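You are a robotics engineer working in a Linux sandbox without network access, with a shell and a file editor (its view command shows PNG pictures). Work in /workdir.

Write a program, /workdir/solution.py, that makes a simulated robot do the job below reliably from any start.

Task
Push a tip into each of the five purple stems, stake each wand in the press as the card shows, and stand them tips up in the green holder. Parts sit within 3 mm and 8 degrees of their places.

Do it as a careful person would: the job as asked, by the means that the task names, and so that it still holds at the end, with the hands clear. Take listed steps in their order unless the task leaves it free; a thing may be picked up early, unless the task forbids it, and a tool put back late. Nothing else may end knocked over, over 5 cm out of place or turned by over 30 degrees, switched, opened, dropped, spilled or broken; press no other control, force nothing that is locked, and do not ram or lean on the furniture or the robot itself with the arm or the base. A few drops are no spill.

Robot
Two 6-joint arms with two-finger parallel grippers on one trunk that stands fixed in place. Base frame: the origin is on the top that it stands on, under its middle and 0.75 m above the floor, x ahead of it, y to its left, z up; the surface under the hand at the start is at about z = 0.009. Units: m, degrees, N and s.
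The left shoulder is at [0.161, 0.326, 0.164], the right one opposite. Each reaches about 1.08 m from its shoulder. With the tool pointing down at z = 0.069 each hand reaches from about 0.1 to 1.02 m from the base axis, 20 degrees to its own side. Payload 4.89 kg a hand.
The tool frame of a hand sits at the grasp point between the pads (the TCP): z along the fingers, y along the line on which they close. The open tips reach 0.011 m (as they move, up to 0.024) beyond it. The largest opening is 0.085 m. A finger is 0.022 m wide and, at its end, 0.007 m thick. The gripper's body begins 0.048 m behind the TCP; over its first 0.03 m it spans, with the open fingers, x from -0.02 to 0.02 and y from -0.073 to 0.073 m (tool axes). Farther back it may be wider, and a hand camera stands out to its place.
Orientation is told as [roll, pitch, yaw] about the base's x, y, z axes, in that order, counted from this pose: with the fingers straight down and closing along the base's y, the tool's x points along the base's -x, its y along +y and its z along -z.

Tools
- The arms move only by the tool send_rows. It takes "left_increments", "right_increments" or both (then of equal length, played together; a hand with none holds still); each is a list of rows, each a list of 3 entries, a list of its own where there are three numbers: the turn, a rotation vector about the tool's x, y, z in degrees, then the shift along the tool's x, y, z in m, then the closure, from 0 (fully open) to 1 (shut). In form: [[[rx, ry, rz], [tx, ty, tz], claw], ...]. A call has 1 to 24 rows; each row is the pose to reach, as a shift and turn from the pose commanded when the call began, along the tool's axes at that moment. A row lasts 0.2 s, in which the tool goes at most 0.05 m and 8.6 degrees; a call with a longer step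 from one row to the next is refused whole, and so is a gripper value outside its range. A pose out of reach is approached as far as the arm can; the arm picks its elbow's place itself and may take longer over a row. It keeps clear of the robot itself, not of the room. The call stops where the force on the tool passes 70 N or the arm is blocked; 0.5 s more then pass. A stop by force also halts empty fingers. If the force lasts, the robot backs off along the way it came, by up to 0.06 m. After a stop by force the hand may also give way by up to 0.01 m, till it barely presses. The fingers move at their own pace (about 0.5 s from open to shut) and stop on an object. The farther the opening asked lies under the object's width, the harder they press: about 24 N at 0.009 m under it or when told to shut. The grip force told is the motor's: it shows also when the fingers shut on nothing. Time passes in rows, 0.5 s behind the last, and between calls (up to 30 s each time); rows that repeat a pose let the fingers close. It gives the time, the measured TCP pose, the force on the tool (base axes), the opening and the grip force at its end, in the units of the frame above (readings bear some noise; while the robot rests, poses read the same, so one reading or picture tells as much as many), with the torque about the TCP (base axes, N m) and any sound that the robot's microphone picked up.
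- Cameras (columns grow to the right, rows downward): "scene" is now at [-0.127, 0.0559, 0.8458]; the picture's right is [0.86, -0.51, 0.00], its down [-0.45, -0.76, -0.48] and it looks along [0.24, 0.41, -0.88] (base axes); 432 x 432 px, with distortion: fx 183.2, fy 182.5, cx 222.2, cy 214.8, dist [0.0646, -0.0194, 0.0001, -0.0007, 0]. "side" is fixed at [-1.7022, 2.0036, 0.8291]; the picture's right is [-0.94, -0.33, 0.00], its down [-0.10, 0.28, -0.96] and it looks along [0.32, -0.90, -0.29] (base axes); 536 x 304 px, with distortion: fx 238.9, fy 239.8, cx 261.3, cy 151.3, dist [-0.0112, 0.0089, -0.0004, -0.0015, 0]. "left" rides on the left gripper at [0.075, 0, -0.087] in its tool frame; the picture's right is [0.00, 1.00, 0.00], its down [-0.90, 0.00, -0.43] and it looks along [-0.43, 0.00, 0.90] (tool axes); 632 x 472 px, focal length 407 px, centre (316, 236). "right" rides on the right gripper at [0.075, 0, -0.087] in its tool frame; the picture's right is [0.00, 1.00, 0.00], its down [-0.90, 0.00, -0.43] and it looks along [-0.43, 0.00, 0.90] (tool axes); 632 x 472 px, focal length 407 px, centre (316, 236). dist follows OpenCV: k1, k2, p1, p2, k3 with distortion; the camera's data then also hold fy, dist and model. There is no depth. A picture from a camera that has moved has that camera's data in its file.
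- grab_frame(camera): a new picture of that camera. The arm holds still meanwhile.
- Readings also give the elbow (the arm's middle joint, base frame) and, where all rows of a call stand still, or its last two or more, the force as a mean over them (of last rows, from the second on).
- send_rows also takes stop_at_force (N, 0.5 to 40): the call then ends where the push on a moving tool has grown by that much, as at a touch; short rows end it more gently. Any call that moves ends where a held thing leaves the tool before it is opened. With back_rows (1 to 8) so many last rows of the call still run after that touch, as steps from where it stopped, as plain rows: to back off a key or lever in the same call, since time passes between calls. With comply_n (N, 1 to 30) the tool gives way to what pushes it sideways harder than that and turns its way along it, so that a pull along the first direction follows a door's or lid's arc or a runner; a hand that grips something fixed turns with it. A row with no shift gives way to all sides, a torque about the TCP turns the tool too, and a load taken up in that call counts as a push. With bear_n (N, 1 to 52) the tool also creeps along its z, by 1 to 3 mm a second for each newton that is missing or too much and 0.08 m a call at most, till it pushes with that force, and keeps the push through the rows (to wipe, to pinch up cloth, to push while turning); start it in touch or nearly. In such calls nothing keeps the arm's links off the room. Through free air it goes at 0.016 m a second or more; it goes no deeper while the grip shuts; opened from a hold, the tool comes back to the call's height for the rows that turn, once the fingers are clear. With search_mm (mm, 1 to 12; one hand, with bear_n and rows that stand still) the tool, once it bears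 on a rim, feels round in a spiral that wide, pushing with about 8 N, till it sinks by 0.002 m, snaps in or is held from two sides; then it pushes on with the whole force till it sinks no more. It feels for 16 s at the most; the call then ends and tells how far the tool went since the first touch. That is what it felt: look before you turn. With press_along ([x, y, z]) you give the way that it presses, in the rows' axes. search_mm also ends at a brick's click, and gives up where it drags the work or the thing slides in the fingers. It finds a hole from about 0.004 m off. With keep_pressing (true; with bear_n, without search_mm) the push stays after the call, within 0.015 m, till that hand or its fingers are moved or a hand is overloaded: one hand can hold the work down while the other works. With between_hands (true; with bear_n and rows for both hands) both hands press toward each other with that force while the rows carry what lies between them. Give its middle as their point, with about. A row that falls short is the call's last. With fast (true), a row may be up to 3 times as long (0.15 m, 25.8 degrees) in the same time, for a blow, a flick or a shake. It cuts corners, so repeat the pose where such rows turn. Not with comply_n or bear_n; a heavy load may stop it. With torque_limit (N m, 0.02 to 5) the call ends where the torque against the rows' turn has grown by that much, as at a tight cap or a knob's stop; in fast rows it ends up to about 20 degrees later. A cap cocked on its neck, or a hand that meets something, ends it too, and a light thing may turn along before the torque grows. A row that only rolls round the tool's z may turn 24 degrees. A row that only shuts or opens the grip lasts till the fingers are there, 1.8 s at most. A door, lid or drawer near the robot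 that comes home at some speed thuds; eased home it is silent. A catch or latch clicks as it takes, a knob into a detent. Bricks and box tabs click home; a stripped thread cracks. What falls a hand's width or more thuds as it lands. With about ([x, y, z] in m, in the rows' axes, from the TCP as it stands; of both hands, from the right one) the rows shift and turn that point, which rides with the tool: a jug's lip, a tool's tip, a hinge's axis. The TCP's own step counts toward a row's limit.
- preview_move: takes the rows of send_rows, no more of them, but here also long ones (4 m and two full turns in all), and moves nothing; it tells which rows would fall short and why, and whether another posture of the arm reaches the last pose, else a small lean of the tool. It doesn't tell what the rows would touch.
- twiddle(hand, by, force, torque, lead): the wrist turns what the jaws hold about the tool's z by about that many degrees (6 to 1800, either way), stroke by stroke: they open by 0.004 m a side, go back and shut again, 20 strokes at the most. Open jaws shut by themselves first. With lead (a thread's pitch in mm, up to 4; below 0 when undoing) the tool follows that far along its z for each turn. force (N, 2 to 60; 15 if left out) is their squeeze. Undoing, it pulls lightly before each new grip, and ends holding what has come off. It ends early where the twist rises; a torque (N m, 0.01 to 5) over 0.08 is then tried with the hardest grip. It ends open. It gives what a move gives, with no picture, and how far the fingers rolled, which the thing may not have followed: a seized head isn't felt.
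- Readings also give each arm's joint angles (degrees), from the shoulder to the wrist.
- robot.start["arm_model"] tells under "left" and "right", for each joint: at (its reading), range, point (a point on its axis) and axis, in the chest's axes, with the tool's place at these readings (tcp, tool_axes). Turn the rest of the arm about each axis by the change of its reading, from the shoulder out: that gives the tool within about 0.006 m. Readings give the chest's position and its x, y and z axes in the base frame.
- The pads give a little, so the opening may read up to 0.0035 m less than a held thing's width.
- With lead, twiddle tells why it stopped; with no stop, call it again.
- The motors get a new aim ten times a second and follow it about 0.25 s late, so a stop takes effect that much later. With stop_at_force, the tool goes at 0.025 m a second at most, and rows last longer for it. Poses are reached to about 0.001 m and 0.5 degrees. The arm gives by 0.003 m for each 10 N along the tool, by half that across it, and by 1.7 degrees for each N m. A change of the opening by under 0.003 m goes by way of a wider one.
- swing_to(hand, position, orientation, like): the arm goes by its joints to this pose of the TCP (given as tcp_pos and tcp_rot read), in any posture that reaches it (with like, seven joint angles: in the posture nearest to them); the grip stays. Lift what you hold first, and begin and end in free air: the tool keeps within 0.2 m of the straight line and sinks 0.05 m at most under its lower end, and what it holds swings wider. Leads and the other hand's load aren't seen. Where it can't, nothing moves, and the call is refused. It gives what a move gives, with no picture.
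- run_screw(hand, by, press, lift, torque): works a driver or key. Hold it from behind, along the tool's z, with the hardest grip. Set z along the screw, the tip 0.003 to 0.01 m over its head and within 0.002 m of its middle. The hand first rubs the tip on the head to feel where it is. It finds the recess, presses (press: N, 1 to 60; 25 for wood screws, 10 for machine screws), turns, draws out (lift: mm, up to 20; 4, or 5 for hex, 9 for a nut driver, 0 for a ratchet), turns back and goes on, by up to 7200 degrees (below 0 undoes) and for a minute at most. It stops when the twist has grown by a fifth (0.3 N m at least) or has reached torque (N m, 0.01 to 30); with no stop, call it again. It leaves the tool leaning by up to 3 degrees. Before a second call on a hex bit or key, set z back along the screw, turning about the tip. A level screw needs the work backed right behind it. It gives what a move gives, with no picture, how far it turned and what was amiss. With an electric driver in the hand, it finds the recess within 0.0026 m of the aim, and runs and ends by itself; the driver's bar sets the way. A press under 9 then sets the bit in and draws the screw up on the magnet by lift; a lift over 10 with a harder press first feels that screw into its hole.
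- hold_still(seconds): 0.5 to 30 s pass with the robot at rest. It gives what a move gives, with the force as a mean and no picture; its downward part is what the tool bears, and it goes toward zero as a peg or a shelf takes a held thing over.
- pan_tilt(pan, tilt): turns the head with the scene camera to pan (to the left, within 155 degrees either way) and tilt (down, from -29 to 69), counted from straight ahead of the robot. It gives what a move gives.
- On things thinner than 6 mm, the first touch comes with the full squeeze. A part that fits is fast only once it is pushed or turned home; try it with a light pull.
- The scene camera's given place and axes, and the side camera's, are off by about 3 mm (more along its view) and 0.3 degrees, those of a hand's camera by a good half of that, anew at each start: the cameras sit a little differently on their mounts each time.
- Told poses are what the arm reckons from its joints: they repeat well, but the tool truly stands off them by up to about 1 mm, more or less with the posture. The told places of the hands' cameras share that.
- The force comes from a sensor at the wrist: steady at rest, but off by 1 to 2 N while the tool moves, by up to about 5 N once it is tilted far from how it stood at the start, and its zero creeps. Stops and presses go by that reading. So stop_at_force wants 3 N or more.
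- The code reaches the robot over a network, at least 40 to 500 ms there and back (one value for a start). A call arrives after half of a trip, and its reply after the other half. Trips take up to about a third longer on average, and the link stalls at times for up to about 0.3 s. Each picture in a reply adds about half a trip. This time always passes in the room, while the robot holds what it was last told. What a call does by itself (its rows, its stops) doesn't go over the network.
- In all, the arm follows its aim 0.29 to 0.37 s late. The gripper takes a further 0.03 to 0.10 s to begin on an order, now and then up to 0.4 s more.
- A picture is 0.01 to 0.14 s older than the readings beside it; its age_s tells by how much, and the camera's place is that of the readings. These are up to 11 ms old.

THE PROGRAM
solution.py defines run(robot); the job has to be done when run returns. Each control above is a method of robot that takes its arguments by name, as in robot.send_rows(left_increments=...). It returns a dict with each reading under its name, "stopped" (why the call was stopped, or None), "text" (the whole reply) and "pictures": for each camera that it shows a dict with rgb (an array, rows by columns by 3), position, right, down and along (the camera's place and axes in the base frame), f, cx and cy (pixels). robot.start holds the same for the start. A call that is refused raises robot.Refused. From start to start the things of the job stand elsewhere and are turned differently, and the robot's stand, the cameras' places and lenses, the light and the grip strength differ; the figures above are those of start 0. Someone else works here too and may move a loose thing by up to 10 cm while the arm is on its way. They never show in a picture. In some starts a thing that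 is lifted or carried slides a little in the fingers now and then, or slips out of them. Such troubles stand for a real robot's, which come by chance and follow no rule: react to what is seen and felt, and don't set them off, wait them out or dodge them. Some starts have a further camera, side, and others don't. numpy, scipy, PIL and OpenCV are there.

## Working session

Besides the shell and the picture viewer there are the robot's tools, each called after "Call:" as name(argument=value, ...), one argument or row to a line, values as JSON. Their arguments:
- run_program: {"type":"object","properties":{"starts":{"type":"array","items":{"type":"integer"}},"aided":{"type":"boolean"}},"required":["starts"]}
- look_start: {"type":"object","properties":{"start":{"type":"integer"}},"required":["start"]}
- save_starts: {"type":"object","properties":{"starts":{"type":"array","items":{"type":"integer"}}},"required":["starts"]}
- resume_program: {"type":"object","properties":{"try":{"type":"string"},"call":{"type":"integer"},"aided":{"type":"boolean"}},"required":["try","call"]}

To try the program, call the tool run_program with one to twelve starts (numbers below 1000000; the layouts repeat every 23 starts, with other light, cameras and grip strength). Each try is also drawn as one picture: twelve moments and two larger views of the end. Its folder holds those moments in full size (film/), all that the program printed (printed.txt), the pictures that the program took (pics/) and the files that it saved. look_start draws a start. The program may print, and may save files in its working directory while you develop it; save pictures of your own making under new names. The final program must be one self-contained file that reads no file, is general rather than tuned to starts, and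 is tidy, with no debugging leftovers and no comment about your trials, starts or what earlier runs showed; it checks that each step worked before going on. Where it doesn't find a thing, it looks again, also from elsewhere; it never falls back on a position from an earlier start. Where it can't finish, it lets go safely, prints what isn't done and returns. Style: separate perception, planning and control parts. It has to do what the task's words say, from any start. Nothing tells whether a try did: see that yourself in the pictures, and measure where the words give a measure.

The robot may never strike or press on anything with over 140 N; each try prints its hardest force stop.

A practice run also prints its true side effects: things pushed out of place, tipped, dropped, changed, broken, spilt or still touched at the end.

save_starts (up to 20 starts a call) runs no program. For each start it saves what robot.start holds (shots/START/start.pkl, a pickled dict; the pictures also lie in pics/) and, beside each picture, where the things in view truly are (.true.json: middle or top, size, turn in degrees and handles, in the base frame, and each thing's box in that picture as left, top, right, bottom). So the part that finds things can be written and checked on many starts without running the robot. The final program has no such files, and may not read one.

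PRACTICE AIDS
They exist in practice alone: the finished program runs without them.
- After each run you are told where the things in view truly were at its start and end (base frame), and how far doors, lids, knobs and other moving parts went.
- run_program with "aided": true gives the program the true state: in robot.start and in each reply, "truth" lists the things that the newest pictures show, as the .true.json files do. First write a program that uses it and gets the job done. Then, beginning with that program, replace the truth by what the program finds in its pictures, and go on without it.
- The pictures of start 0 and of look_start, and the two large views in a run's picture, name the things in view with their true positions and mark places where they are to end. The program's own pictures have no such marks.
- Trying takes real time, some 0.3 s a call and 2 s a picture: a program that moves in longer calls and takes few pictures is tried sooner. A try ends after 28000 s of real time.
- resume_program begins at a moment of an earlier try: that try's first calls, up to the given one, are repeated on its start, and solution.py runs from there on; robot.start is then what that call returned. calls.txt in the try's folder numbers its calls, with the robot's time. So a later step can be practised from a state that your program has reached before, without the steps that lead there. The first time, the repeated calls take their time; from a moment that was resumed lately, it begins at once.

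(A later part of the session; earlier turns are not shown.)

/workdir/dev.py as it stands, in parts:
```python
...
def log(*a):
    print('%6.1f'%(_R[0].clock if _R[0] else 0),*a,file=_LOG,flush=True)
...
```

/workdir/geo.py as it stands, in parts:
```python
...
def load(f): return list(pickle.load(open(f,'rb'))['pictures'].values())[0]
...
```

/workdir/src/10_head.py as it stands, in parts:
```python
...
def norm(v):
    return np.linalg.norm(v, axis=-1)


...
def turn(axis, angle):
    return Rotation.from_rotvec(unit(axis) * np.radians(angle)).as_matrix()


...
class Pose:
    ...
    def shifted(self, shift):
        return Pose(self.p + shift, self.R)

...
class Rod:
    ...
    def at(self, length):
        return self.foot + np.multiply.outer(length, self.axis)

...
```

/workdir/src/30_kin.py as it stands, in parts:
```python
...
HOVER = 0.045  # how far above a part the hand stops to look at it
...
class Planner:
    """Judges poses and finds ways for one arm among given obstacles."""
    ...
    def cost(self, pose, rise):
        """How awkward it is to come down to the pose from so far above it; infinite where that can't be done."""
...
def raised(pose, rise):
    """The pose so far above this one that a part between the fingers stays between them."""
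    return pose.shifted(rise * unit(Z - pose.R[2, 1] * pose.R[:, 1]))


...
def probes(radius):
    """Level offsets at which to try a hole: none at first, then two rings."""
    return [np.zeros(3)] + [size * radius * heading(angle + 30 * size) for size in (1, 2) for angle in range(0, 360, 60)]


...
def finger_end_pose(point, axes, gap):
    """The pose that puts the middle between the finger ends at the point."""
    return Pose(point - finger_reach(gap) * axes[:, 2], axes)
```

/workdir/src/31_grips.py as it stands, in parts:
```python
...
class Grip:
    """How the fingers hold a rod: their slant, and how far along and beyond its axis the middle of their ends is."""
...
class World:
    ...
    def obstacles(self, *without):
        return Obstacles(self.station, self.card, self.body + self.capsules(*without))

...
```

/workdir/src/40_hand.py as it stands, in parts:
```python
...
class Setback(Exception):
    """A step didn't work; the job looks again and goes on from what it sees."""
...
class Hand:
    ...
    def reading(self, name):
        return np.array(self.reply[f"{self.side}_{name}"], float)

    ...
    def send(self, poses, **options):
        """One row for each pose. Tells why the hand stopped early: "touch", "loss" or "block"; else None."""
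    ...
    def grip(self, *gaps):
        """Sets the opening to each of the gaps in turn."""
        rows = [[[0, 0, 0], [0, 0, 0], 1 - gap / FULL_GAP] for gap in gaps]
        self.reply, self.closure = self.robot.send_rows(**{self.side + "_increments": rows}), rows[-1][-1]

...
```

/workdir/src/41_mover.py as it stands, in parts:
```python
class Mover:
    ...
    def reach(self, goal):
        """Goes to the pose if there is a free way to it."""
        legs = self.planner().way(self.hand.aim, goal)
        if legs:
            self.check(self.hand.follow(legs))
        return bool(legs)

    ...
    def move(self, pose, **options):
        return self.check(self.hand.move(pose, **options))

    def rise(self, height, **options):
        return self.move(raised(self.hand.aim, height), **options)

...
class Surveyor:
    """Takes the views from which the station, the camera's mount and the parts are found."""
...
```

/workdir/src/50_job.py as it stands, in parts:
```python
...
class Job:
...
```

```bash
cd /workdir && cat build.py dev.py mkres.py resume.py lib.py ov.py t_plan.py lg.sh ed.py; nproc; free -g
```

```text
import sys,glob
src=''.join(open(f).read() for f in sorted(glob.glob('/workdir/src/*.py')))
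if len(sys.argv)>1:
    src+=''.join('\n'+open(f).read() for f in sys.argv[1:])
else:
    src=''.join(l for l in src.splitlines(True) if not l.rstrip().endswith('# dev'))
    src=src.rstrip()+'\n'
open('/workdir/solution.py','w').write(src);compile(src,'solution.py','exec');print(src.count('\n'),'lines')
import pickle,time,traceback
np.set_printoptions(suppress=True)
_LOG=open('log.txt','w');_TR=open('trace.txt','w');_N=[0];_R=[None]
def log(*a):
    print('%6.1f'%(_R[0].clock if _R[0] else 0),*a,file=_LOG,flush=True)
class _Tap:
    def __init__(s,robot): s.r=robot;s.start=robot.start;s.Refused=robot.Refused;s.truth=None;s.clock=0;s.n=0
    def __getattr__(s,k):
        f=getattr(s.r,k)
        def call(**kw):
            r=f(**kw);s.n+=1;s.clock=r.get('clock',s.clock)
            if k=='grab_frame': s.truth=r.get('truth')
            elif 'left_tcp_pos' in r: print(s.n,s.clock,len(kw.get('left_increments',[])),(np.array(r['left_tcp_pos'])*1000).round(1),r['left_tcp_rot'],r['left_force'],r['left_finger_gap'],r['left_grasp_force'],(r['stopped'] or '')[:70],*[l for l in r['text'].splitlines() if l.startswith('heard')],file=_TR,flush=True)
            if 'heard' in r['text'] and 'thud' in r['text']: log('THUD')
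            return r
        return call
def record(mover,picture,view):
    tap=_R[0];w=mover.world;R=lambda r:None if r is None else (r.foot,r.axis)
    d=dict(picture={k:v for k,v in picture.items() if k!='rgb'},png=cv2.imencode('.png',picture['rgb'])[1],tool=(view.tool.p,view.tool.R),gap=view.gap,mount=(mover.mount.p,mover.mount.R),truth=tap.truth,hold=R(mover.hold),
      length=mover.part and mover.part.length,station=(w.station.p,w.station.R),card=(w.card.p,w.card.R),body=w.body,
      stems=[(R(p.rod),p.length,p.staked,p.lost) for p in w.stems],tips=[(R(p.rod),p.length,False,p.lost) for p in w.tips])
    pickle.dump(d,open('v%03d.pkl'%tap.n,'wb'))
    o=''
    if tap.truth:
        if mover.part:
            tip=mover.part.length==TIP_LEN;c=mover.hold.moved(view.tool).at(0.014 if tip else 0.027)
            ts=[t for t in tap.truth if t['name']==('doe foot tip' if tip else 'purple stem')]
            if ts:
                t=min(ts,key=lambda t:norm(t['centre']-c));e=(t['centre']-c)*1000
                if norm(e)<25: o+=' TRUE held off %s tilt %s/%.0f%s'%(e.round(1),t.get('tilt'),mover.hold.moved(view.tool).lean,' SLIDE' if norm(e)>2 else '')
        o+=''.join(' %s=%s'%(t['name'][:5],t['now']) for t in tap.truth if t.get('moves')=='slides' and t['now']>0.0005)
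    log('  view',tap.n,o)
_run=run
def run(robot):
    import builtins
    _R[0]=_Tap(robot);p=builtins.print
    def pr(*a,**k):
        p(*a,**k)
        if 'file' not in k: log('PRINT',*a)
    globals()['print']=pr
    try: _run(_R[0])
    except Exception: log(traceback.format_exc());raise
# usage: python3 mkres.py runs/X/vNNN.pkl [python code run after load]  -> builds dev solution that starts from that state
import sys,os
open('resume.py','w').write('''
def _prepare(self):
    d=pickle.load(open(%r,'rb'))
    A=ArmModel(pickle.load(open('/workdir/shots/0/start.pkl','rb'))['arm_model']['left'],np.array([0,0,0.164]))
    W=self.world=World(A,Pose(*d['station']),d['body']);W.card=Pose(*d['card'])
    W.stems=[Part(Rod(*p[0]),*p[1:]) for p in d['stems']];W.tips=[Part(Rod(*p[0]),*p[1:]) for p in d['tips']]
    self.mover=Mover(self.hand,W);self.mover.mount=Pose(*d['mount'])
    self.surveyor,self.handler=Surveyor(self.mover),Handler(self.mover)
    %s
Job.prepare=_prepare
'''%(os.path.abspath(sys.argv[1]),sys.argv[2] if len(sys.argv)>2 else ''))
os.system('python3 build.py dev.py resume.py '+' '.join(sys.argv[3:]))

def _prepare(self):
    d=pickle.load(open('/workdir/runs/028_start9/v125.pkl','rb'))
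    A=ArmModel(pickle.load(open('/workdir/shots/0/start.pkl','rb'))['arm_model']['left'],np.array([0,0,0.164]))
    W=self.world=World(A,Pose(*d['station']),d['body']);W.card=Pose(*d['card'])
    W.stems=[Part(Rod(*p[0]),*p[1:]) for p in d['stems']];W.tips=[Part(Rod(*p[0]),*p[1:]) for p in d['tips']]
    self.mover=Mover(self.hand,W);self.mover.mount=Pose(*d['mount'])
    self.surveyor,self.handler=Surveyor(self.mover),Handler(self.mover)
    experiment(self,W);raise Setback('end')
Job.prepare=_prepare
import glob,re,pickle,time
exec(''.join(open(f).read() for f in sorted(glob.glob('/workdir/src/*.py'))))
def log(*a): pass
np.set_printoptions(precision=4,suppress=True,linewidth=170)
def loadviews(f):
    out={}
    for v in pickle.load(open(f,'rb')):
        V=View(v['picture'],Pose(*v['tool']),v['gap']);V.told=V.camera;V.camera=V.tool*CAMERA_MOUNT;V.truth=v.get('truth');out[v['name']]=V
    return out
def calib(V):
    vs=[V[k] for k in 'abcde'];S=sight_station(vs[:2])
    m,rack,sup=calibrate(vs,S*Pose(RACK_Y['yellow']*Y,np.eye(3)),2)
    V['g'].camera=V['g'].tool*m
    g,_=fit_fixture([V['g']],'green',rack*Pose(-0.57*Y,np.eye(3)),(0.006,0.001,0.0002,0.3),(20,10,4,2))
    y=unit((rack.p-g.p)*(1,1,0));rack=Pose(rack.p*(1,1,0),np.c_[np.cross(y,Z),y,Z])
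    m,rack,sup=calibrate(vs,rack,0.02)
    for v in V.values(): v.camera=v.tool*m
    return m,rack
def loadv(f):
    d=pickle.load(open(f,'rb'));d['picture']['rgb']=cv2.imdecode(d['png'],1)
    V=View(d['picture'],Pose(*d['tool']),d['gap']);V.camera=V.tool*Pose(*d['mount']);V.truth=d['truth'];V.d=d
    V.hold=d['hold'] and Rod(*d['hold']);V.station=Pose(*d['station']);V.card=Pose(*d['card']);return V
def loadw(V):
    A=ArmModel(pickle.load(open('/workdir/shots/0/start.pkl','rb'))['arm_model']['left'],np.array([0,0,0.164]))
    W=World(A,V.station,V.d['body']);W.card=V.card
    W.stems=[Part(Rod(*p[0]),*p[1:]) for p in V.d['stems']];W.tips=[Part(Rod(*p[0]),*p[1:]) for p in V.d['tips']];return W
from lib import *
def crop(V,P,size=(120,160),sc=3,rods=(),solids=None,fit=None):
    c=V.project(np.array(P));im=cv2.getRectSubPix(V.rgb[:,:,::-1].copy(),size,tuple(c))
    im=cv2.resize(im,None,fx=sc,fy=sc,interpolation=cv2.INTER_CUBIC)
    to=lambda p:tuple(np.round((p-c+(np.array(size)-1)/2+0.5)*sc-0.5).astype(int).tolist())
    for r in rods:
        for p in outline(V,solids or STEM_SOLIDS,V.camera.inverse()*rod_frame(r))[1]: cv2.circle(im,to(p),1,(0,255,0),-1)
    if fit:
        for p,t in zip(fit[0][0][2],fit[2]):
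            if t>0: cv2.circle(im,to(p),1,(0,0,255),-1)
    return im[::-1,::-1]
def wire(V,P,size=(300,240),sc=2,draw=True):
    c=V.project(np.array(P));im=cv2.getRectSubPix(V.rgb[:,:,::-1].copy(),size,tuple(c));im=cv2.resize(im,None,fx=sc,fy=sc,interpolation=cv2.INTER_CUBIC)
    to=lambda p:tuple(np.round((V.project(p)-c+(np.array(size)-1)/2+0.5)*sc-0.5).clip(-9999,9999).astype(int).tolist())
    ob=Obstacles(V.station,V.card)
    for b in ob.boxes if draw else []:
        if np.ptp(b[2:4])>0.5: continue
        C=lattice(b[0:2],b[2:4],b[4:6])
        for i,j in itertools.combinations(range(8),2):
            if (C[i]!=C[j]).sum()==1 and min(V.camera.local(V.station.apply(C[[i,j]]))[:,2])>0.02: cv2.line(im,to(V.station.apply(C[i])),to(V.station.apply(C[j])),(0,255,0),1)
    for a,b in zip(ob.capsules.starts,ob.capsules.ends) if draw else []: cv2.line(im,to(a),to(b),(0,0,255),1)
    return im
def showing(r,P,n=3,lo=0):
    out=[]
    for f in sorted(glob.glob('/workdir/runs/%s/v*.pkl'%r)):
        if int(f[-7:-4])<lo: continue
        V=loadv(f);px=V.project(np.array([P]))
        if in_sight(V,px,50)[0] and V.gap>0.07: out.append((norm(V.camera.p-P),f,V))
    return [v for _,f,v in sorted(out,key=lambda x:x[0])[:n]]
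from lib import *
import sys
A=ArmModel(pickle.load(open('shots/0/start.pkl','rb'))['arm_model']['left'],np.array([0,0,0.164]))
BODY=pickle.load(open('runs/020_start4/v007.pkl','rb'))['body']
def desc(W,t): return 'NONE' if t is None else 's%d/c%.1f/h%d'%(t.grip.slant,t.cost,round((W.station.local(t.target.foot)[0]+0.024)/0.042))
FAIL=[]
def sim(W,rest=True):
    cur=Pose(np.array([0.35,0.6,0.3]),TOOL_DOWN);W.tips=[Part(h,TIP_LEN) for h in W.holes('black')];out=[]
    def do(p,t):
        nonlocal cur
        out.append(desc(W,t))
        if t is None: return
        P=Planner(A,W.obstacles(),t.grip.opening)
        if not P.way(cur,raised(t.pick,HOVER)): out.append('NOWAY1');FAIL.append((P,cur,raised(t.pick,HOVER)))
        P=Planner(A,W.obstacles(p),t.grip.width,part_capsules(p.rod.moved(t.pick.inverse()),p.length))
        if not P.way(raised(t.pick,0.03),raised(t.place,0.03)): out.append('NOWAY2');FAIL.append((P,raised(t.pick,0.03),raised(t.place,0.03)))
        cur=raised(t.place,HOVER);p.rod=t.target
    def seat(p,c): p.rod=min(W.holes(c),key=lambda h:norm(h.foot-p.rod.foot))
    t0=time.time()
    for _ in range(9):
        loose=[p for p in W.stems if not W.stands_in(p,'yellow')]
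        if not loose: break
        p,t=W.plan_racking(cur,loose)
        if t and t.target.lean>45: out.append('FREE');do(p,t);continue
        do(p,t)
        if t: seat(p,'yellow')
        else: out.append('%s%s'%(W.station.local(p.rod.foot).round(3),p.rod.axis.round(2)));p.rod=W.free_holes('yellow',p)[0]
    out.append('%.0fs'%(time.time()-t0))
    if not rest: return ' '.join(out)
    t0=time.time();out.append('\n  tips');W.stems.sort(key=lambda p:p.rod.foot[0])
    for p,tip in list(zip(W.stems,W.tips)):
        do(tip,W.plan_tipping(cur,tip,p));W.tips.remove(tip);p.length=WAND_LEN
    out.append('%.0fs\n  wands'%(time.time()-t0));t0=time.time()
    for p in W.stems[::-1]:
        t=W.plan_laying(cur,p)
        if t is None:
            out.append('MOVE');do(p,W.plan_standing(cur,p,W.free_holes('yellow')[::-1]));seat(p,'yellow');t=W.plan_laying(cur,p)
        do(p,t);p.rod=W.groove();do(p,W.plan_standing(cur,p,W.free_holes('green',p)));seat(p,'green');out.append('|')
    return ' '.join(out)+' %.0fs'%(time.time()-t0)
def w2():
    s,c,st=pickle.load(open('w2.pkl','rb'));W=World(A,Pose(*s),BODY);W.card=Pose(*c);W.stems=[Part(Rod(*r),STEM_LEN) for r in st];return W
def scatter(seed,y0=None,lying=0.4):
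    g=np.random.default_rng(seed);y=g.choice([0.07,0.07,0.37,0.42,0.47,0.52]);W=World(A,Pose(np.array([0.25,y0 or y,0]),np.eye(3)),BODY)
    W.card=W.station*level_pose((0.25+g.uniform(-0.03,0.03),0.225+g.uniform(-0.015,0.01),0,g.uniform(-5,5)))
    while len(W.stems)<5:
        c=W.station.apply((g.uniform(-0.11,0.22),g.uniform(0.19,0.42),0));a=heading(g.uniform(0,360))
        r=Rod(c-0.027*a+CAP_R*Z,a) if g.random()<lying else Rod(c,Z)
        ob=W.obstacles();ob.boxes=ob.boxes[ob.boxes[:,5]>0];S=capsule_spheres(part_capsules(r,STEM_LEN))
        if min((ob.distance(S[:,:3]*(1,1,0)+z*Z)-0.009).min() for z in (0.001,0.02,0.04,0.06,0.08))>0.002 and norm((S[:,:3]-A.base)[:,:2]).min()>0.095 and W.station.local(r.at(0.01))[1]<0.415: W.stems.append(Part(r,STEM_LEN))
    return W
if __name__=='__main__':
    for s in range(int(sys.argv[1]),int(sys.argv[2])):
        W=scatter(s);o=sim(W,False)
        if 'NO' in o or 'FREE' in o: print(s,W.station.p[1],o,flush=True)
sed -e 's/np.float64//g' -e 's/Grip(slant=\([-0-9]*\).*rolls=([^)]*))/s\1/' -e 's/  */ /g' $1/log.txt | grep -v 'view [0-9]* $' | cut -c1-130
def sub(f,*pairs):
    f='/workdir/src/'+f;s=open(f).read()
    for a,b in zip(pairs[::2],pairs[1::2]):
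        assert a in s,(f,a[:60]);s=s.replace(a,b)
    open(f,'w').write(s)
def cut(f,a,b,new):
    f='/workdir/src/'+f;s=open(f).read();i=s.index(a);j=s.index(b,i+1) if b else len(s)
    open(f,'w').write(s[:i]+new+s[j:])
2
               total        used        free      shared  buff/cache   available
Mem:               3           0           3           0           0           3
Swap:              0           0           0
```

View /workdir/start0/pics/000_left.png

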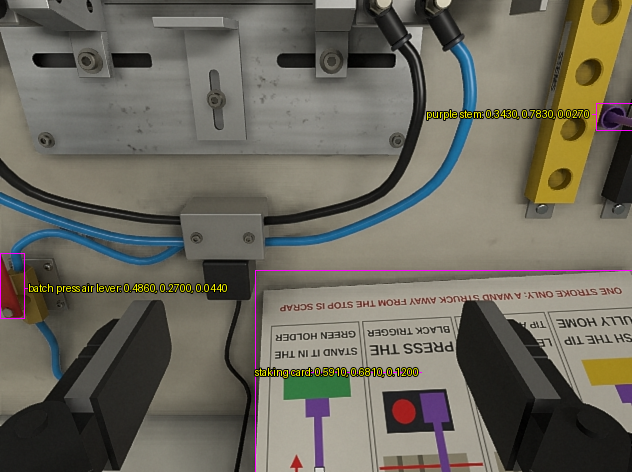

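```bash
cd /workdir && ls runs | tail -40; ls runs/028_start5 | head -20; cat e1.py | head -70; df -h . | tail -1
```

```text
018_start0
019_start1
019_start10
019_start4
020_start1
020_start10
020_start4
021_start1
022_start1
023_start1
024_start1
025_start1
026_start10
027_start10
028_start2
028_start3
028_start5
028_start7
028_start8
028_start9
029_start9
030_start9
031_start9
032_start10
032_start12
032_start13
032_start3
032_start7
032_start9
033_start12
033_start13
033_start9
034_start10
034_start12
034_start3
034_start7
035_start13
035_start3
035_start7
036_start5
calls.txt
film
film.png
log.txt
pics
printed.txt
solution.py
trace.txt
v008.pkl
v010.pkl
v012.pkl
v014.pkl
v017.pkl
v019.pkl
v021.pkl
v024.pkl
v027.pkl
v029.pkl
v032.pkl
v035.pkl
def experiment(self):
    import re
    start=self.robot.start;body=self.park_spare_hand();h=self.hand
    A=ArmModel(start["arm_model"]["left"], np.array(start["chest position"]))
    def Q(pan,lift,el): return np.radians([pan,lift,el,lift+el,90,0])
    def line(a,b,n): return [A.pose(a+(b-a)*s) for s in np.linspace(0,1,n)]
    for pan in (0,10,20,30,45,60,80,100,120):
        h.follow([line(A.joints(h.aim),Q(pan,0,105),30)])
        for el in (135,150):
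            a,b=Q(pan,0,105),Q(pan,-60,el);P=line(a,b,25)[1:]
            rows=[[s.rotvec().tolist(),s.p.tolist(),0] for s in (h.aim.inverse()*p for p in P)]
            t=self.robot.preview_move(left_increments=rows)['text'];m=re.search(r'row (\d+): ([^;]*)',t)
            if m:
                q=a+(b-a)*int(m[1])/24;L=A.links(q);log(pan,el,m[2],np.degrees(q[1]).round(1),L[3][0].round(3),L[3][1].round(3),A.pose(q).p.round(2))
            else: log(pan,el,'free')
    log(start['pictures']['scene']['position'])
    raise Setback('end')
Job.prepare=experiment
/dev/vda        252G  2.8G   79G   4% /
```

```bash
cd /workdir && ls shots | tr '\n' ' '; ls shots/0 shots/0/pics; python3 - <<'E'
import json,glob,numpy as np
np.set_printoptions(precision=3,suppress=True,linewidth=200)
d=json.load(open(sorted(glob.glob('shots/0/pics/*.true.json'))[0]))
print(type(d), (d if isinstance(d,list) else list(d.items()))[:2])
E
```

```text
0 1 10 11 12 13 14 15 16 17 18 19 2 20 21 22 3 4 5 6 7 8 9 shots/0:
pics
start.pkl

shots/0/pics:
000_left.json
000_left.png
000_left.true.json
000_right.json
000_right.png
000_right.true.json
000_scene.json
000_scene.png
000_scene.true.json
000_side.json
000_side.png
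000_side.true.json
<class 'dict'> [('time_s', 0.0), ('things', [{'name': 'purple stem', 'centre': [0.343, 0.783, 0.027], 'size': [0.018, 0.018, 0.054], 'yaw': -85.0, 'tilt': 0, 'foot_top_z': [0.0, 0.054], 'box': [596, 103, 632, 130]}, {'name': 'staking card', 'centre': [0.591, 0.681, 0.12], 'size': [0.36, 0.178, 0.239], 'yaw': -86.0, 'tilt': 0, 'foot_top_z': [0.0, 0.239], 'box': [255, 270, 632, 472]}, {'name': 'batch press air lever', 'centre': [0.486, 0.27, 0.044], 'handles': [[0.47, 0.27, 0.044]], 'moves': 'turns', 'axis': [0.0, 0.0, 1.0], 'pivot': [0.51, 0.27, 0.0], 'now': 0.0, 'shut_open': [90.0, 0.0], 'box': [0, 253, 24, 318]}, {'name': 'second light switch rocker', 'centre': [0.686, 0.736, 0.443], 'handles': [[0.686, 0.736, 0.423]], 'moves': 'turns', 'axis': [0.0, -1.0, 0.0], 'pivot': [0.687, 0.736, 0.443], 'now': 7.0, 'shut_open': [-7.0, 7.0]}, {'name': 'light switch rocker', 'centre': [0.686, 0.764, 0.443], 'handles': [[0.686, 0.764, 0.423]], 'moves': 'turns', 'axis': [0.0, -1.0, 0.0], 'pivot': [0.687, 0.764, 0.443], 'now': 7.0, 'shut_open': [-7.0, 7.0]}])]
```

```bash
cd /workdir && cat > a.py <<'E'
import json,glob,numpy as np
np.set_printoptions(precision=3,suppress=True,linewidth=200)
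Y0={}
for y,ss in {0.07:(2,5,11,15),0.37:(4,7,17),0.42:(1,3,6,9,18,21),0.47:(0,8,12,13,14,16,19,20,22),0.52:(10,)}.items():
    for s in ss:Y0[s]=y
for s in range(23):
    st={};card=None
    for f in glob.glob('shots/%d/pics/*.true.json'%s):
        for t in json.load(open(f))['things']:
            if t['name']=='purple stem': st[tuple(t['centre'])]=t
            if t['name']=='staking card': card=t
    print(s,Y0[s],' '.join('(%.3f,%.3f%s)'%(c[0]-0.25,c[1]-Y0[s],' L%d'%t['yaw'] if t['tilt']>45 else '') for c,t in st.items()), card and (round(card['centre'][0]-.25,3),round(card['centre'][1]-Y0[s],3),card['yaw']))
E
python3 a.py; cat runs/028_start5/printed.txt
```

```text
0 0.47 (0.093,0.313) (0.341, 0.211, -86.0)
1 0.42 (-0.088,0.393) (0.013,0.325) (0.166,0.205) None
2 0.07 (0.080,0.215) (0.064,0.236 L-72) (0.017,0.384) (-0.096,0.267 L107) (0.110,0.422 L178) (0.325, 0.224, -90.0)
3 0.42 (-0.083,0.309) (-0.098,0.360) (0.119,0.413) (-0.048,0.318) None
4 0.37 (-0.035,0.387) (-0.001,0.326) (0.002,0.414) None
5 0.07 (0.193,0.384) (-0.025,0.246) (0.234,0.251) (0.081,0.188) (0.194,0.250) (0.344, 0.225, -90.0)
6 0.42 (0.082,0.405) (-0.075,0.420) (0.209,0.318 L-44) (-0.095,0.233) (-0.083,0.361) None
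7 0.37 (0.091,0.397) (-0.083,0.215) (0.119,0.255) (0.197,0.256) (0.137,0.212) None
8 0.47 (-0.052,0.403) (-0.099,0.222) (-0.093,0.393) None
9 0.42 (0.108,0.219) (0.198,0.360) (0.356, 0.208, -91.0)
10 0.52 (0.183,0.242 L2) (0.041,0.314) (-0.038,0.398) (0.036,0.209) (0.328, 0.214, -92.0)
11 0.07 (0.195,0.205) (0.105,0.383) (0.087,0.202) (0.214,0.395) (0.344, 0.225, -90.0)
12 0.47 (0.160,0.393) (0.216,0.385 L127) (0.156,0.212) (-0.111,0.323) None
13 0.47 (0.223,0.275) (0.135,0.253) (0.149,0.192) (-0.087,0.255) (-0.122,0.304) None
14 0.47 (0.023,0.389) (0.218,0.394) (0.180,0.380) (0.117,0.246) (0.038,0.234) None
15 0.07 (-0.072,0.233) (0.224,0.275 L-65) (0.059,0.211) (0.196,0.238) (0.339, 0.231, -88.0)
16 0.47 (0.227,0.297 L91) (0.040,0.198) (0.108,0.210) (-0.068,0.328 L-166) (0.218,0.377) None
17 0.37 (0.211,0.243) (0.201,0.414) (-0.098,0.282 L88) (0.039,0.196) (0.352, 0.22, -90.0)
18 0.42 (0.220,0.243) (0.344, 0.225, -90.0)
19 0.47 (0.187,0.307) (0.211,0.396) (0.040,0.226) (0.067,0.391) (0.349, 0.214, -91.0)
20 0.47 (0.210,0.314 L13) (0.114,0.230) (0.231,0.361) (-0.024,0.405) (-0.073,0.408 L-163) None
21 0.42 (0.021,0.238) (0.019,0.407) (0.198,0.383) (-0.059,0.312) None
22 0.47 (0.216,0.292) (0.218,0.226) (0.351, 0.217, -91.0)
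Setback: the arm was blocked.
Setback: the arm was blocked.
Setback: the arm was blocked.
Setback: no tip is within reach.
Setback: no tip is within reach.
Setback: no tip is within reach.
Setback: no tip is within reach.
Setback: a stem isn't where it should be.
Not done: of five stems, 1 lack a tip, 1 aren't staked and 1 don't stand in the green holder.
```

```bash
cd /workdir && sed -n '/^def experiment/,$p' runs/035_start3/solution.py; echo ------; sed -n '/^def experiment/,$p' runs/034_start3/solution.py; ./lg.sh runs/034_start3 | sed -n '20,40p'
```

```text
def experiment(self):
    W=self.world;h,m=self.hand,self.mover;g=np.random.default_rng(int(W.card.p[0]*1e6));tap=_R[0]
    holes=W.holes('black')
    h.grip(0.0,0.014)
    k=2
    P=Planner(W.arm,W.obstacles(W.tips[k]),0.05)
    c,base=min([(P.cost(p,HOVER),p) for p in Grip(0,0.012,0,0.0054,0.014,0).poses(holes[k])],key=lambda x:x[0])
    m.go(raised(base,0.045))
    if h.move(base,step=0.005,rest=1,stop_at_force=6): raise Setback('met')
    h.grip(0.0047,0.0047);log('first after dry shut',h.reading('grasp_force'))
    for seq in ((14,),(50,14),(21,14),(21,),(18,),(11,),(0,14),(50,10,14),(0,21,18),(0,21,10,14),(9,)):
        o=[]
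        for asked in (0.005,0.0047,0.0047,0.0044):
            for s in seq: h.grip(s/1000)
            h.grip(asked,asked);o.append('%.0f/%.1f'%(h.reading('grasp_force'),h.gap*1000))
        log(seq,' '.join(o))
    h.grip(0.014);m.rise(0.05)
    raise Setback('end')
Job.work=experiment
Surveyor.search=lambda s:None
------
def experiment(self):
    W=self.world;h,m=self.hand,self.mover;g=np.random.default_rng(int(W.card.p[0]*1e6));tap=_R[0]
    holes=W.holes('black')
    def truth(k):
        h.robot.grab_frame(camera='left')
        ts=[t for t in tap.truth if 'tip' in t['name']]
        if not ts: return [0,0,0],0
        t=min(ts,key=lambda t:norm(t['centre']-holes[k].at(0.014)))
        return ((t['centre']-holes[k].at(0.014))@h.aim.R*1000).round(0).astype(int).tolist(),t.get('tilt')
    h.grip(0.014)
    for k in range(5):
        P=Planner(W.arm,W.obstacles(W.tips[k]),0.014)
        poses=[(P.cost(p,HOVER)+0.2*g.random(),p) for p in Grip(0,0.011,0,0.0054,0.014,0).poses(holes[k])]
        c,base=min(poses,key=lambda x:x[0])
        if c>1 or not m.reach(raised(base,0.045)): continue
        if h.move(base,step=0.005,rest=1,stop_at_force=6): break
        for i in range(15):
            pose=finger_end_pose(holes[k].at(0.012)+g.normal(0,0.0005,3),turn(Z,g.uniform(-5,5))@base.R,0.0054)
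            h.move(pose,rest=1);f0=h.force
            h.grip(0.0047,0.0047);f1=h.force;gf=h.reading('grasp_force');gap=h.gap
            st=h.send([raised(h.aim,r) for r in (0.0025,)]);f2=h.force;gf2=h.reading('grasp_force')
            if i==14:
                log('  lifted',truth(k));fs=[]
                for d in (0,1,2,3,4):
                    h.move(pose.shifted(-0.001*d*Z),step=0.001,rest=3,stop_at_force=10);fs.append(round(float((h.force-f0)[2]),1))
                log('  push',fs,h.reading('grasp_force'))
            else: h.send([pose])
            h.grip(0.014)
            bad=norm(f2-f0)>2.5 or st or i==14
            t=truth(k) if bad else None
            dead=bad and (norm(np.array(t[0]))>1.8 or t[1]>3)
            log('L',k,i,gf,gf2,gap,((f1-f0)@pose.R).round(1),((f2-f0)@pose.R).round(1),t,'POP' if dead else '')
            if dead: break
        m.rise(0.05)
    raise Setback('end')
Job.work=experiment
Surveyor.search=lambda s:None
 111.5 L 0 7 7.3 7.4 0.0055 [ 0.4 1.1 -0.8] [ 0.5 0.2 -0.1] None 
 117.7 L 0 8 7.2 7.0 0.0055 [-0.4 0.5 0. ] [-0.2 0.5 0.8] None 
 124.2 L 0 9 7.2 6.8 0.0055 [-0.1 0.3 -0.1] [-0.3 0.2 0.2] None 
 130.2 L 0 10 7.2 6.6 0.0055 [ 0.3 -0.1 -0.6] [-0.1 -0.2 0.2] None 
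 136.3 L 0 11 7.2 6.8 0.0055 [-0.2 0.5 0.1] [-0.3 0.1 1.1] None 
 142.4 L 0 12 7.3 7.1 0.0055 [-0.1 0.1 -0.1] [0.2 0.3 0.2] None 
 148.6 L 0 13 7.2 6.4 0.0055 [ 0. 0. -0.1] [-0.8 -0.1 0. ] None 
 152.4 lifted ([0, 0, -2], 0)
 162.2 push [0.2, 3.1, 6.1, 5.9, 5.2] 6.7
 163.9 L 0 14 7.2 6.8 0.0055 [0.2 0.1 0.2] [0.7 0.5 0.6] ([0, 0, 0], 0) 
 178.6 L 1 0 7.1 6.8 0.0055 [0.6 0.2 0.2] [0.2 0.2 0.7] None 
 184.7 L 1 1 6.9 6.3 0.0055 [-0. -1.2 0.1] [0.2 0.1 1.1] None 
 191.2 L 1 2 6.5 6.5 0.0053 [ 0. 0. -0.1] [-0. -0.3 1. ] None 
 197.3 L 1 3 6.5 6.8 0.0053 [-0.4 0.1 -0.1] [0.2 0.4 0.4] None 
 203.5 L 1 4 6.6 7.0 0.0053 [0. 0. 0.1] [0.7 0.4 0.3] None 
 209.9 L 1 5 7.0 7.0 0.0053 [-0. -1.1 -0.1] [ 0.2 -0.5 0.7] None 
 216.0 L 1 6 6.7 6.6 0.0053 [0.2 0.4 0.1] [0.2 0.1 0.1] None 
 222.4 L 1 7 6.5 6.4 0.0053 [ 0. -1.2 -0.2] [ 0.5 -2.9 1.5] ([0, 0, 0], 0) 
 229.5 L 1 8 6.3 6.0 0.0053 [-0.1 -2.5 -0.1] [-0.6 -3.4 1.7] ([0, 0, 0], 0) 
 236.2 L 1 9 7.1 6.5 0.0055 [-0.8 -0.7 -0.2] [-0.4 0.5 0.3] None 
 242.5 L 1 10 7.2 6.6 0.0055 [-0.1 0.1 0. ] [0.3 0.1 0.4] None 
```

```bash
cd /workdir && cat > e1.py <<'E'
def experiment(self):
    W=self.world;h,m=self.hand,self.mover;g=np.random.default_rng(int(W.card.p[0]*1e6));tap=_R[0]
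    holes=W.holes('black')
    def truth(k,z):
        h.robot.grab_frame(camera='left')
        ts=[t for t in tap.truth if 'tip' in t['name']]
        if not ts: return [0,0,0],0
        t=min(ts,key=lambda t:norm(t['centre']-holes[k].at(0.014+z)))
        return ((t['centre']-holes[k].at(0.014+z))@h.aim.R*1000).round(0).astype(int).tolist(),t.get('tilt')
    h.grip(0,0.014)
    for k in range(5):
        P=Planner(W.arm,W.obstacles(W.tips[k]),0.014)
        poses=[(P.cost(p,HOVER)+0.2*g.random(),p) for p in Grip(0,0.011,0,0.0054,0.014,0).poses(holes[k])]
        c,base=min(poses,key=lambda x:x[0])
        if c>1 or not m.reach(raised(base,0.045)): continue
        if h.move(base,step=0.005,rest=1,stop_at_force=6): break
        for i in range(10):
            pose=finger_end_pose(holes[k].at(0.012)+g.normal(0,0.0004,3),turn(Z,g.uniform(-5,5))@base.R,0.0054)
            h.move(pose,rest=1)
            h.grip(0.0047,0.0047);gf=h.reading('grasp_force');gap=h.gap
            st=h.send([raised(h.aim,r) for r in (0.002,0.005,0.009,0.012)])
            h.grip(0,0);gf2=h.reading('grasp_force');gap2=h.gap
            t=truth(k,0.012)
            dead=(norm(np.array(t[0]))>2.5 or t[1]>4 or gap2<0.003)
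            log('L',k,i,st,gf,gf2,gap,gap2,t,'POP' if dead else '')
            if dead: h.grip(0.014);break
            for off in probes(0.0005):
                h.move(raised(pose,0.008).shifted(off),rest=1)
                if not h.move(raised(pose,0.0015).shifted(off),step=0.001,stop_at_force=4): break
                log('   rim')
            h.grip(0.014)
        m.rise(0.05)
    raise Setback('end')
Job.work=experiment
Surveyor.search=lambda s:None
E
python3 build.py dev.py e1.py
```

```text
1972 lines
```

Call:
run_program(
  starts=[3,7,10,12],
  aided=true,
)

```text
start 3: the program ran to its end; ended at 923 s after 455 calls; force stops 0; side effects: none; picture: runs/037_start3/film.png
truly, at the start (base frame, m): purple stem middle [0.167, 0.729, 0.027], turned 151.0 degrees; purple stem middle [0.152, 0.78, 0.027], turned -61.0 degrees; purple stem middle [0.369, 0.833, 0.027], turned -158.0 degrees; purple stem middle [0.202, 0.738, 0.027], turned -96.0 degrees; doe foot tip middle [0.226, 0.775, 0.028], turned 90.0 degrees; doe foot tip middle [0.268, 0.775, 0.028], turned 90.0 degrees; doe foot tip middle [0.31, 0.775, 0.028], turned 90.0 degrees; batch press air lever middle [0.486, 0.22, 0.044], turned to 0.0 degrees (shut 90.0, open 0.0)
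truly, at the end (base frame, m): purple stem middle [0.442, 0.735, 0.027], turned 20.0 degrees; purple stem middle [0.369, 0.833, 0.027], turned -158.0 degrees; doe foot tip middle [0.31, 0.775, 0.028], turned 109.0 degrees; doe foot tip middle [0.352, 0.775, 0.028], turned 63.0 degrees; doe foot tip middle [0.394, 0.775, 0.028], turned 73.0 degrees; staking card middle [0.579, 0.635, 0.12], turned -93.0 degrees; sample set leaflet middle [0.249, 0.608, -0.207], turned -90.0 degrees
truly, parts that move: batch press air lever turns from 90 (shut) to 0 (open) degrees: 0 at the start, 0 to 0 on the way, 0 at the end; light switch rocker turns from -7 (shut) to 7 (open) degrees: 7 at the start, 7 to 7 on the way, 7 at the end; second light switch rocker turns from -7 (shut) to 7 (open) degrees: 7 at the start, 7 to 7 on the way, 7 at the end
Stopping: end.
Not done: of five stems, 5 lack a tip, 5 aren't staked and 5 don't stand in the green holder.

start 7: the program ran to its end; ended at 570 s after 286 calls; force stops 0; side effects: none; picture: runs/037_start7/film.png
truly, at the start (base frame, m): purple stem middle [0.341, 0.767, 0.027], turned 75.0 degrees; purple stem middle [0.167, 0.585, 0.027], turned -52.0 degrees; purple stem middle [0.369, 0.625, 0.027], turned 92.0 degrees; purple stem middle [0.447, 0.626, 0.027], turned 137.0 degrees; purple stem middle [0.387, 0.582, 0.027], turned 159.0 degrees; doe foot tip middle [0.226, 0.725, 0.028], turned 90.0 degrees; doe foot tip middle [0.268, 0.725, 0.028], turned 90.0 degrees; doe foot tip middle [0.31, 0.725, 0.028], turned 90.0 degrees; doe foot tip middle [0.352, 0.725, 0.028], turned 90.0 degrees; doe foot tip middle [0.394, 0.725, 0.028], turned 90.0 degrees; batch press air lever middle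 [0.486, 0.17, 0.044], turned to 0.0 degrees (shut 90.0, open 0.0)
truly, at the end (base frame, m): purple stem middle [0.341, 0.767, 0.027], turned 75.0 degrees; purple stem middle [0.167, 0.585, 0.027], turned -52.0 degrees; purple stem middle [0.369, 0.625, 0.027], turned 92.0 degrees; purple stem middle [0.447, 0.626, 0.027], turned 137.0 degrees; purple stem middle [0.387, 0.582, 0.027], turned 159.0 degrees; doe foot tip middle [0.31, 0.725, 0.028], turned 113.0 degrees; doe foot tip middle [0.352, 0.725, 0.028], turned 60.0 degrees; doe foot tip middle [0.394, 0.725, 0.028], turned 114.0 degrees; staking card middle [0.594, 0.595, 0.12], turned -90.0 degrees; sample set leaflet middle [0.249, 0.558, -0.207], turned -90.0 degrees
truly, parts that move: batch press air lever turns from 90 (shut) to 0 (open) degrees: 0 at the start, 0 to 0 on the way, 0 at the end; batch press trigger slides from 0 (shut) to 3 (open) mm: -0 at the start, -0 to -0 on the way, -0 at the end; second light switch rocker turns from -7 (shut) to 7 (open) degrees: 7 at the start, 7 to 7 on the way, 7 at the end
Stopping: end.
Not done: of five stems, 5 lack a tip, 5 aren't staked and 5 don't stand in the green holder.

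start 10: the program ran to its end; ended at 885 s after 392 calls; force stops 0; side effects: none; picture: runs/037_start10/film.png
truly, at the start (base frame, m): purple stem middle [0.433, 0.762, 0.009], turned 2.0 degrees; purple stem middle [0.291, 0.834, 0.027], turned 124.0 degrees; purple stem middle [0.212, 0.918, 0.027], turned 142.0 degrees; purple stem middle [0.286, 0.729, 0.027], turned -132.0 degrees; doe foot tip middle [0.268, 0.875, 0.028], turned 90.0 degrees; doe foot tip middle [0.31, 0.875, 0.028], turned 90.0 degrees; doe foot tip middle [0.352, 0.875, 0.028], turned 90.0 degrees; doe foot tip middle [0.394, 0.875, 0.028], turned 90.0 degrees; staking card middle [0.578, 0.734, 0.12], turned -92.0 degrees; light switch rocker middle [0.686, 0.814, 0.443], turned to 7.0 degrees (shut -7.0, open 7.0); batch press air lever middle [0.486, 0.32, 0.044], turned to 0.0 degrees (shut 90.0, open 0.0); second light switch rocker middle [0.686, 0.787, 0.443], turned to 7.0 degrees (shut -7.0, open 7.0)
truly, at the end (base frame, m): purple stem middle [0.433, 0.762, 0.009], turned 2.0 degrees; purple stem middle [0.291, 0.834, 0.027], turned 124.0 degrees; purple stem middle [0.212, 0.918, 0.027], turned 142.0 degrees; doe foot tip middle [0.31, 0.875, 0.028], turned 102.0 degrees; doe foot tip middle [0.352, 0.875, 0.028], turned 77.0 degrees; doe foot tip middle [0.394, 0.875, 0.028], turned 70.0 degrees; staking card middle [0.578, 0.734, 0.12], turned -92.0 degrees; sample set leaflet middle [0.249, 0.708, -0.207], turned -90.0 degrees
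truly, parts that move: light switch rocker turns from -7 (shut) to 7 (open) degrees: 7 at the start, 7 to 7 on the way, 7 at the end; batch press air lever turns from 90 (shut) to 0 (open) degrees: 0 at the start, 0 to 0 on the way, 0 at the end; second light switch rocker turns from -7 (shut) to 7 (open) degrees: 7 at the start, 7 to 7 on the way, 7 at the end
Stopping: end.
Not done: of five stems, 5 lack a tip, 5 aren't staked and 5 don't stand in the green holder.

start 12: the program ran to its end; ended at 818 s after 441 calls; force stops 0; side effects: none; picture: runs/037_start12/film.png
truly, at the start (base frame, m): purple stem middle [0.41, 0.863, 0.027], turned 94.0 degrees; purple stem middle [0.466, 0.855, 0.009], turned 127.0 degrees; purple stem middle [0.406, 0.682, 0.027], turned -141.0 degrees; purple stem middle [0.139, 0.793, 0.027], turned -15.0 degrees; doe foot tip middle [0.226, 0.825, 0.028], turned 90.0 degrees; doe foot tip middle [0.268, 0.825, 0.028], turned 90.0 degrees; doe foot tip middle [0.31, 0.825, 0.028], turned 90.0 degrees; doe foot tip middle [0.352, 0.825, 0.028], turned 90.0 degrees; doe foot tip middle [0.394, 0.825, 0.028], turned 90.0 degrees; batch press air lever middle [0.486, 0.27, 0.044], turned to 0.0 degrees (shut 90.0, open 0.0)
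truly, at the end (base frame, m): purple stem middle [0.466, 0.855, 0.009], turned 127.0 degrees; purple stem middle [0.462, 0.726, 0.027], turned 14.0 degrees; doe foot tip middle [0.31, 0.825, 0.028], turned 106.0 degrees; doe foot tip middle [0.352, 0.825, 0.028], turned 78.0 degrees; doe foot tip middle [0.394, 0.825, 0.028], turned 104.0 degrees; staking card middle [0.594, 0.695, 0.12], turned -90.0 degrees; sample set leaflet middle [0.249, 0.659, -0.207], turned -90.0 degrees
truly, parts that move: batch press air lever turns from 90 (shut) to 0 (open) degrees: 0 at the start, 0 to 0 on the way, 0 at the end
Stopping: end.
Not done: of five stems, 5 lack a tip, 5 aren't staked and 5 don't stand in the green holder.
```

```bash
cd /workdir; for r in runs/037_*; do echo $r $(grep -c ' L ' $r/log.txt) $(grep -c rim $r/log.txt); grep POP $r/log.txt; grep ' L ' $r/log.txt | head -4; done
```

```text
runs/037_start10 42 12
 292.7 L 1 1 None 7.3 7.3 0.0057 0.0057 ([0, 0, 9], 1) POP
 490.4 L 2 9 None 6.5 6.6 0.0057 0.0053 ([0, 0, 9], 0) POP
  74.7 L 0 0 None 6.7 7.1 0.0057 0.0057 ([0, 0, 0], 0) 
  92.2 L 0 1 None 6.0 6.8 0.0053 0.0053 ([0, -1, 0], 0) 
 124.1 L 0 2 None 6.6 6.8 0.0053 0.0053 ([0, 0, 0], 0) 
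 142.1 L 0 3 None 6.3 6.3 0.0053 0.0053 ([0, 0, 0], 0) 
runs/037_start12 50 3
  66.1 L 0 0 None 7.7 6.9 0.0055 0.0055 ([0, 0, -1], 0) 
  80.3 L 0 1 None 6.5 6.8 0.0053 0.0053 ([-1, 1, 0], 0) 
  94.8 L 0 2 None 6.0 6.6 0.0053 0.0053 ([0, 0, 0], 0) 
 109.1 L 0 3 None 6.8 7.3 0.0053 0.0053 ([0, 0, 0], 0) 
runs/037_start3 50 9
  70.3 L 0 0 None 6.9 6.6 0.0055 0.0055 ([0, 0, 0], 0) 
  86.1 L 0 1 None 6.6 6.7 0.0053 0.0053 ([0, 0, 0], 0) 
 101.9 L 0 2 None 6.7 6.2 0.0053 0.0053 ([0, 0, 0], 1) 
 117.5 L 0 3 None 7.0 7.0 0.0053 0.0048 ([0, 0, 0], 0) 
runs/037_start7 32 0
 116.5 L 0 3 None 3.6 3.6 0.0057 0.0053 ([0, 0, 12], 1) POP
 184.7 L 1 3 None 3.7 3.2 0.0053 0.0053 ([0, 0, 12], 0) POP
 248.3 L 2 3 None 3.5 3.9 0.0053 0.0057 ([-1, -1, 9], 3) POP
  71.4 L 0 0 None 3.4 3.2 0.0053 0.0053 ([0, 1, 1], 0) 
  86.5 L 0 1 None 3.5 3.7 0.0053 0.0053 ([0, 1, 0], 0) 
 101.4 L 0 2 None 3.3 3.6 0.0053 0.0053 ([0, 0, 0], 0) 
 116.5 L 0 3 None 3.6 3.6 0.0057 0.0053 ([0, 0, 12], 1) POP
```

```bash
cd /workdir && grep -B2 -A1 POP runs/037_start10/log.txt; awk '$2>275 && $2<294' runs/037_start10/trace.txt | cut -c1-150; echo; awk '$2>108 && $2<118' runs/037_start7/trace.txt | cut -c1-150; echo; awk '$2>176 && $2<186' runs/037_start7/trace.txt | cut -c1-150;echo; awk '$2>240 && $2<249' runs/037_start7/trace.txt | cut -c1-150; grep ' L ' runs/037_start7/log.txt | cut -c1-70 | sed -n '5,32p'
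```

```text
 247.9 L 0 9 None 6.4 6.1 0.0053 0.0053 ([0, 0, 0], 0) 
 275.1 L 1 0 None 6.6 6.4 0.0053 0.0053 ([0, 0, 0], 1) 
 292.7 L 1 1 None 7.3 7.3 0.0057 0.0057 ([0, 0, 9], 1) POP
 320.0 L 2 0 None 6.8 6.8 0.0053 0.0053 ([0, 0, 0], 0) 
--
 454.9 L 2 7 None 6.6 6.8 0.0053 0.0053 ([0, 0, 0], 0) 
 472.6 L 2 8 None 6.8 6.3 0.0053 0.0053 ([0, 0, 0], 0) 
 490.4 L 2 9 None 6.5 6.6 0.0057 0.0053 ([0, 0, 9], 0) POP
 512.5 L 3 0 None 6.8 6.9 0.0053 0.0053 ([0, -1, 0], 1) 
117 275.1 2 [268.9 875.1  62.8] [0.0, -0.2, 163.0] [-0.1, 0.4, -0.5] 0.0053 6.4 
119 277.2 2 [268.8 875.1  58.6] [0.0, -0.2, 163.0] [-0.2, 0.2, -0.2] 0.0053 6.4 
120 279.7 7 [268.7 875.   52.2] [0.0, -0.3, 163.0] [-0.5, 0.3, 0.2] 0.0053 6.8 
121 281.2 1 [268.7 875.   52.1] [0.0, -0.2, 163.0] [0.1, 0.5, 0.1] 0.0141 0.0 
122 282.7 2 [268.7 875.2  50.5] [0.0, -0.2, 166.4] [-0.7, 0.4, -0.4] 0.0141 0.1 
123 284.4 2 [268.5 875.2  50.7] [0.0, -0.3, 166.4] [-0.8, -0.4, 0.4] 0.0057 7.3 
124 286.3 4 [268.4 874.7  62.8] [0.0, -0.2, 166.4] [-0.3, 0.1, -0.7] 0.0057 7.3 
125 292.7 2 [268.4 874.7  62.7] [0.0, -0.2, 166.4] [-0.1, 0.3, -0.8] 0.0057 7.3 

48 108.9 2 [225.2 725.2  51. ] [0.2, 0.0, -148.7] [0.3, -0.9, -0.1] 0.0057 3.6 
49 110.5 4 [225.4 725.   62.6] [0.2, 0.0, -148.7] [0.1, -0.3, -0.5] 0.0053 3.5 
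50 116.5 2 [225.4 725.   62.5] [0.2, 0.0, -148.7] [-0.1, 0.1, -0.7] 0.0053 3.6 
52 117.8 1 [225.4 724.9  62.5] [0.2, 0.0, -148.7] [-0.2, 0.0, -0.8] 0.0141 0.0 

82 177.2 2 [267.6 724.6  50.4] [0.1, 0.3, 29.9] [0.2, -0.1, -0.2] 0.0053 3.7 
83 178.7 4 [267.7 724.5  62.1] [0.1, 0.2, 29.9] [0.8, -0.3, -0.3] 0.0053 3.4 
84 184.7 2 [267.7 724.5  62.1] [0.1, 0.3, 29.9] [0.4, -0.2, -0.4] 0.0053 3.2 

115 240.7 2 [309.9 724.9  50.4] [-0.3, 0.2, 33.6] [0.5, 0.0, 0.4] 0.0053 3.5 
116 242.3 4 [309.9 724.9  61.9] [-0.3, 0.2, 33.6] [0.5, -0.4, -0.3] 0.0057 3.4 
117 248.3 2 [309.9 724.9  62. ] [-0.3, 0.2, 33.6] [0.5, -0.3, -0.1] 0.0057 3.9 
 140.1 L 1 0 None 4.1 3.5 0.0053 0.0053 ([0, 0, 1], 0) 
 155.0 L 1 1 None 3.9 3.2 0.0053 0.0053 ([0, 0, 0], 0) 
 169.8 L 1 2 None 3.5 3.3 0.0053 0.0053 ([0, -1, 0], 0) 
 184.7 L 1 3 None 3.7 3.2 0.0053 0.0053 ([0, 0, 12], 0) POP
 203.4 L 2 0 None 3.5 3.1 0.0053 0.0053 ([0, -1, -1], 0) 
 218.5 L 2 1 None 3.0 3.6 0.0053 0.0053 ([0, -1, 0], 1) 
 233.4 L 2 2 None 2.9 3.5 0.0053 0.0053 ([0, 0, 0], 0) 
 248.3 L 2 3 None 3.5 3.9 0.0053 0.0057 ([-1, -1, 9], 3) POP
 269.3 L 3 0 None 4.6 3.7 0.0057 0.0057 ([1, -1, 0], 0) 
 284.1 L 3 1 None 3.7 4.2 0.0057 0.0057 ([0, 0, 0], 0) 
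 299.2 L 3 2 None 4.2 3.9 0.0057 0.0057 ([0, 0, 0], 0) 
 313.9 L 3 3 None 3.8 4.1 0.0057 0.0057 ([0, -1, 0], 0) 
 329.0 L 3 4 None 4.6 4.1 0.0057 0.0057 ([0, 0, 0], 1) 
 343.8 L 3 5 None 3.9 3.7 0.0057 0.0057 ([1, -1, 1], 0) 
 359.2 L 3 6 None 3.4 3.8 0.0053 0.0053 ([0, -1, -1], 1) 
 374.0 L 3 7 None 3.5 3.7 0.0053 0.0053 ([1, -1, 0], 0) 
 388.9 L 3 8 None 3.5 3.2 0.0053 0.0053 ([0, -1, 1], 0) 
 404.0 L 3 9 None 3.5 3.1 0.0053 0.0053 ([0, 0, 0], 0) 
 428.9 L 4 0 None 4.1 3.8 0.0057 0.0057 ([0, 0, 0], 0) 
 444.0 L 4 1 None 3.1 4.1 0.0053 0.0053 ([0, 0, 0], 0) 
 459.1 L 4 2 None 3.2 2.9 0.0053 0.0053 ([-1, -1, 0], 1) 
 474.2 L 4 3 None 3.1 3.2 0.0053 0.0053 ([0, 0, -1], 0) 
 489.1 L 4 4 None 3.1 2.8 0.0053 0.0053 ([-1, -1, 0], 1) 
 504.1 L 4 5 None 2.9 3.1 0.0053 0.0053 ([0, 0, 0], 0) 
 519.0 L 4 6 None 3.5 3.3 0.0053 0.0053 ([0, 0, 1], 0) 
 533.9 L 4 7 None 3.1 3.6 0.0053 0.0053 ([0, 0, 1], 0) 
 548.8 L 4 8 None 3.5 2.8 0.0053 0.0053 ([0, 0, 1], 0) 
 563.9 L 4 9 None 3.4 3.1 0.0053 0.0053 ([0, 0, 0], 1) 
```

```bash
cd /workdir
ls runs/037_start7/pics | head -30 | tr '\n' ' '; cat > a.py <<'E'
import cv2,numpy as np
ims=[]
for r,ns in (('037_start7',(44,51,85,118)),('037_start10',(118,126))):
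    for n in ns:
        import glob
        fs=sorted(glob.glob('runs/%s/pics/*left.png'%r));print(len(fs))
        break
E
python3 a.py; head -60 runs/037_start7/calls.txt | tail -30
```

```text
000_left.json 000_left.png 000_right.json 000_right.png 000_scene.json 000_scene.png 000_side.json 000_side.png 004_scene.json 004_scene.png 009_left.json 009_left.png 013_left.json 013_left.png 015_left.json 015_left.png 018_left.json 018_left.png 022_left.json 022_left.png 025_left.json 025_left.png 037_left.json 037_left.png 047_left.json 047_left.png 057_left.json 057_left.png 067_left.json 067_left.png 39
49
31 77.5 s send_rows
32 78.9 s send_rows
33 80.5 s send_rows
34 86.5 s send_rows
35 86.6 s grab_frame
36 87.9 s send_rows
37 90.0 s send_rows
38 91.2 s send_rows
39 92.4 s send_rows
40 93.8 s send_rows
41 95.4 s send_rows
42 101.4 s send_rows
43 101.5 s grab_frame
44 102.8 s send_rows
45 104.9 s send_rows
46 106.1 s send_rows
47 107.5 s send_rows
48 108.9 s send_rows
49 110.5 s send_rows
50 116.5 s send_rows
51 116.6 s grab_frame
52 117.8 s send_rows
53 119.6 s send_rows
54 125.5 s send_rows
55 127.3 s send_rows
56 130.1 s send_rows
57 131.3 s send_rows
58 132.5 s send_rows
59 134.1 s send_rows
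60 140.1 s send_rows
```

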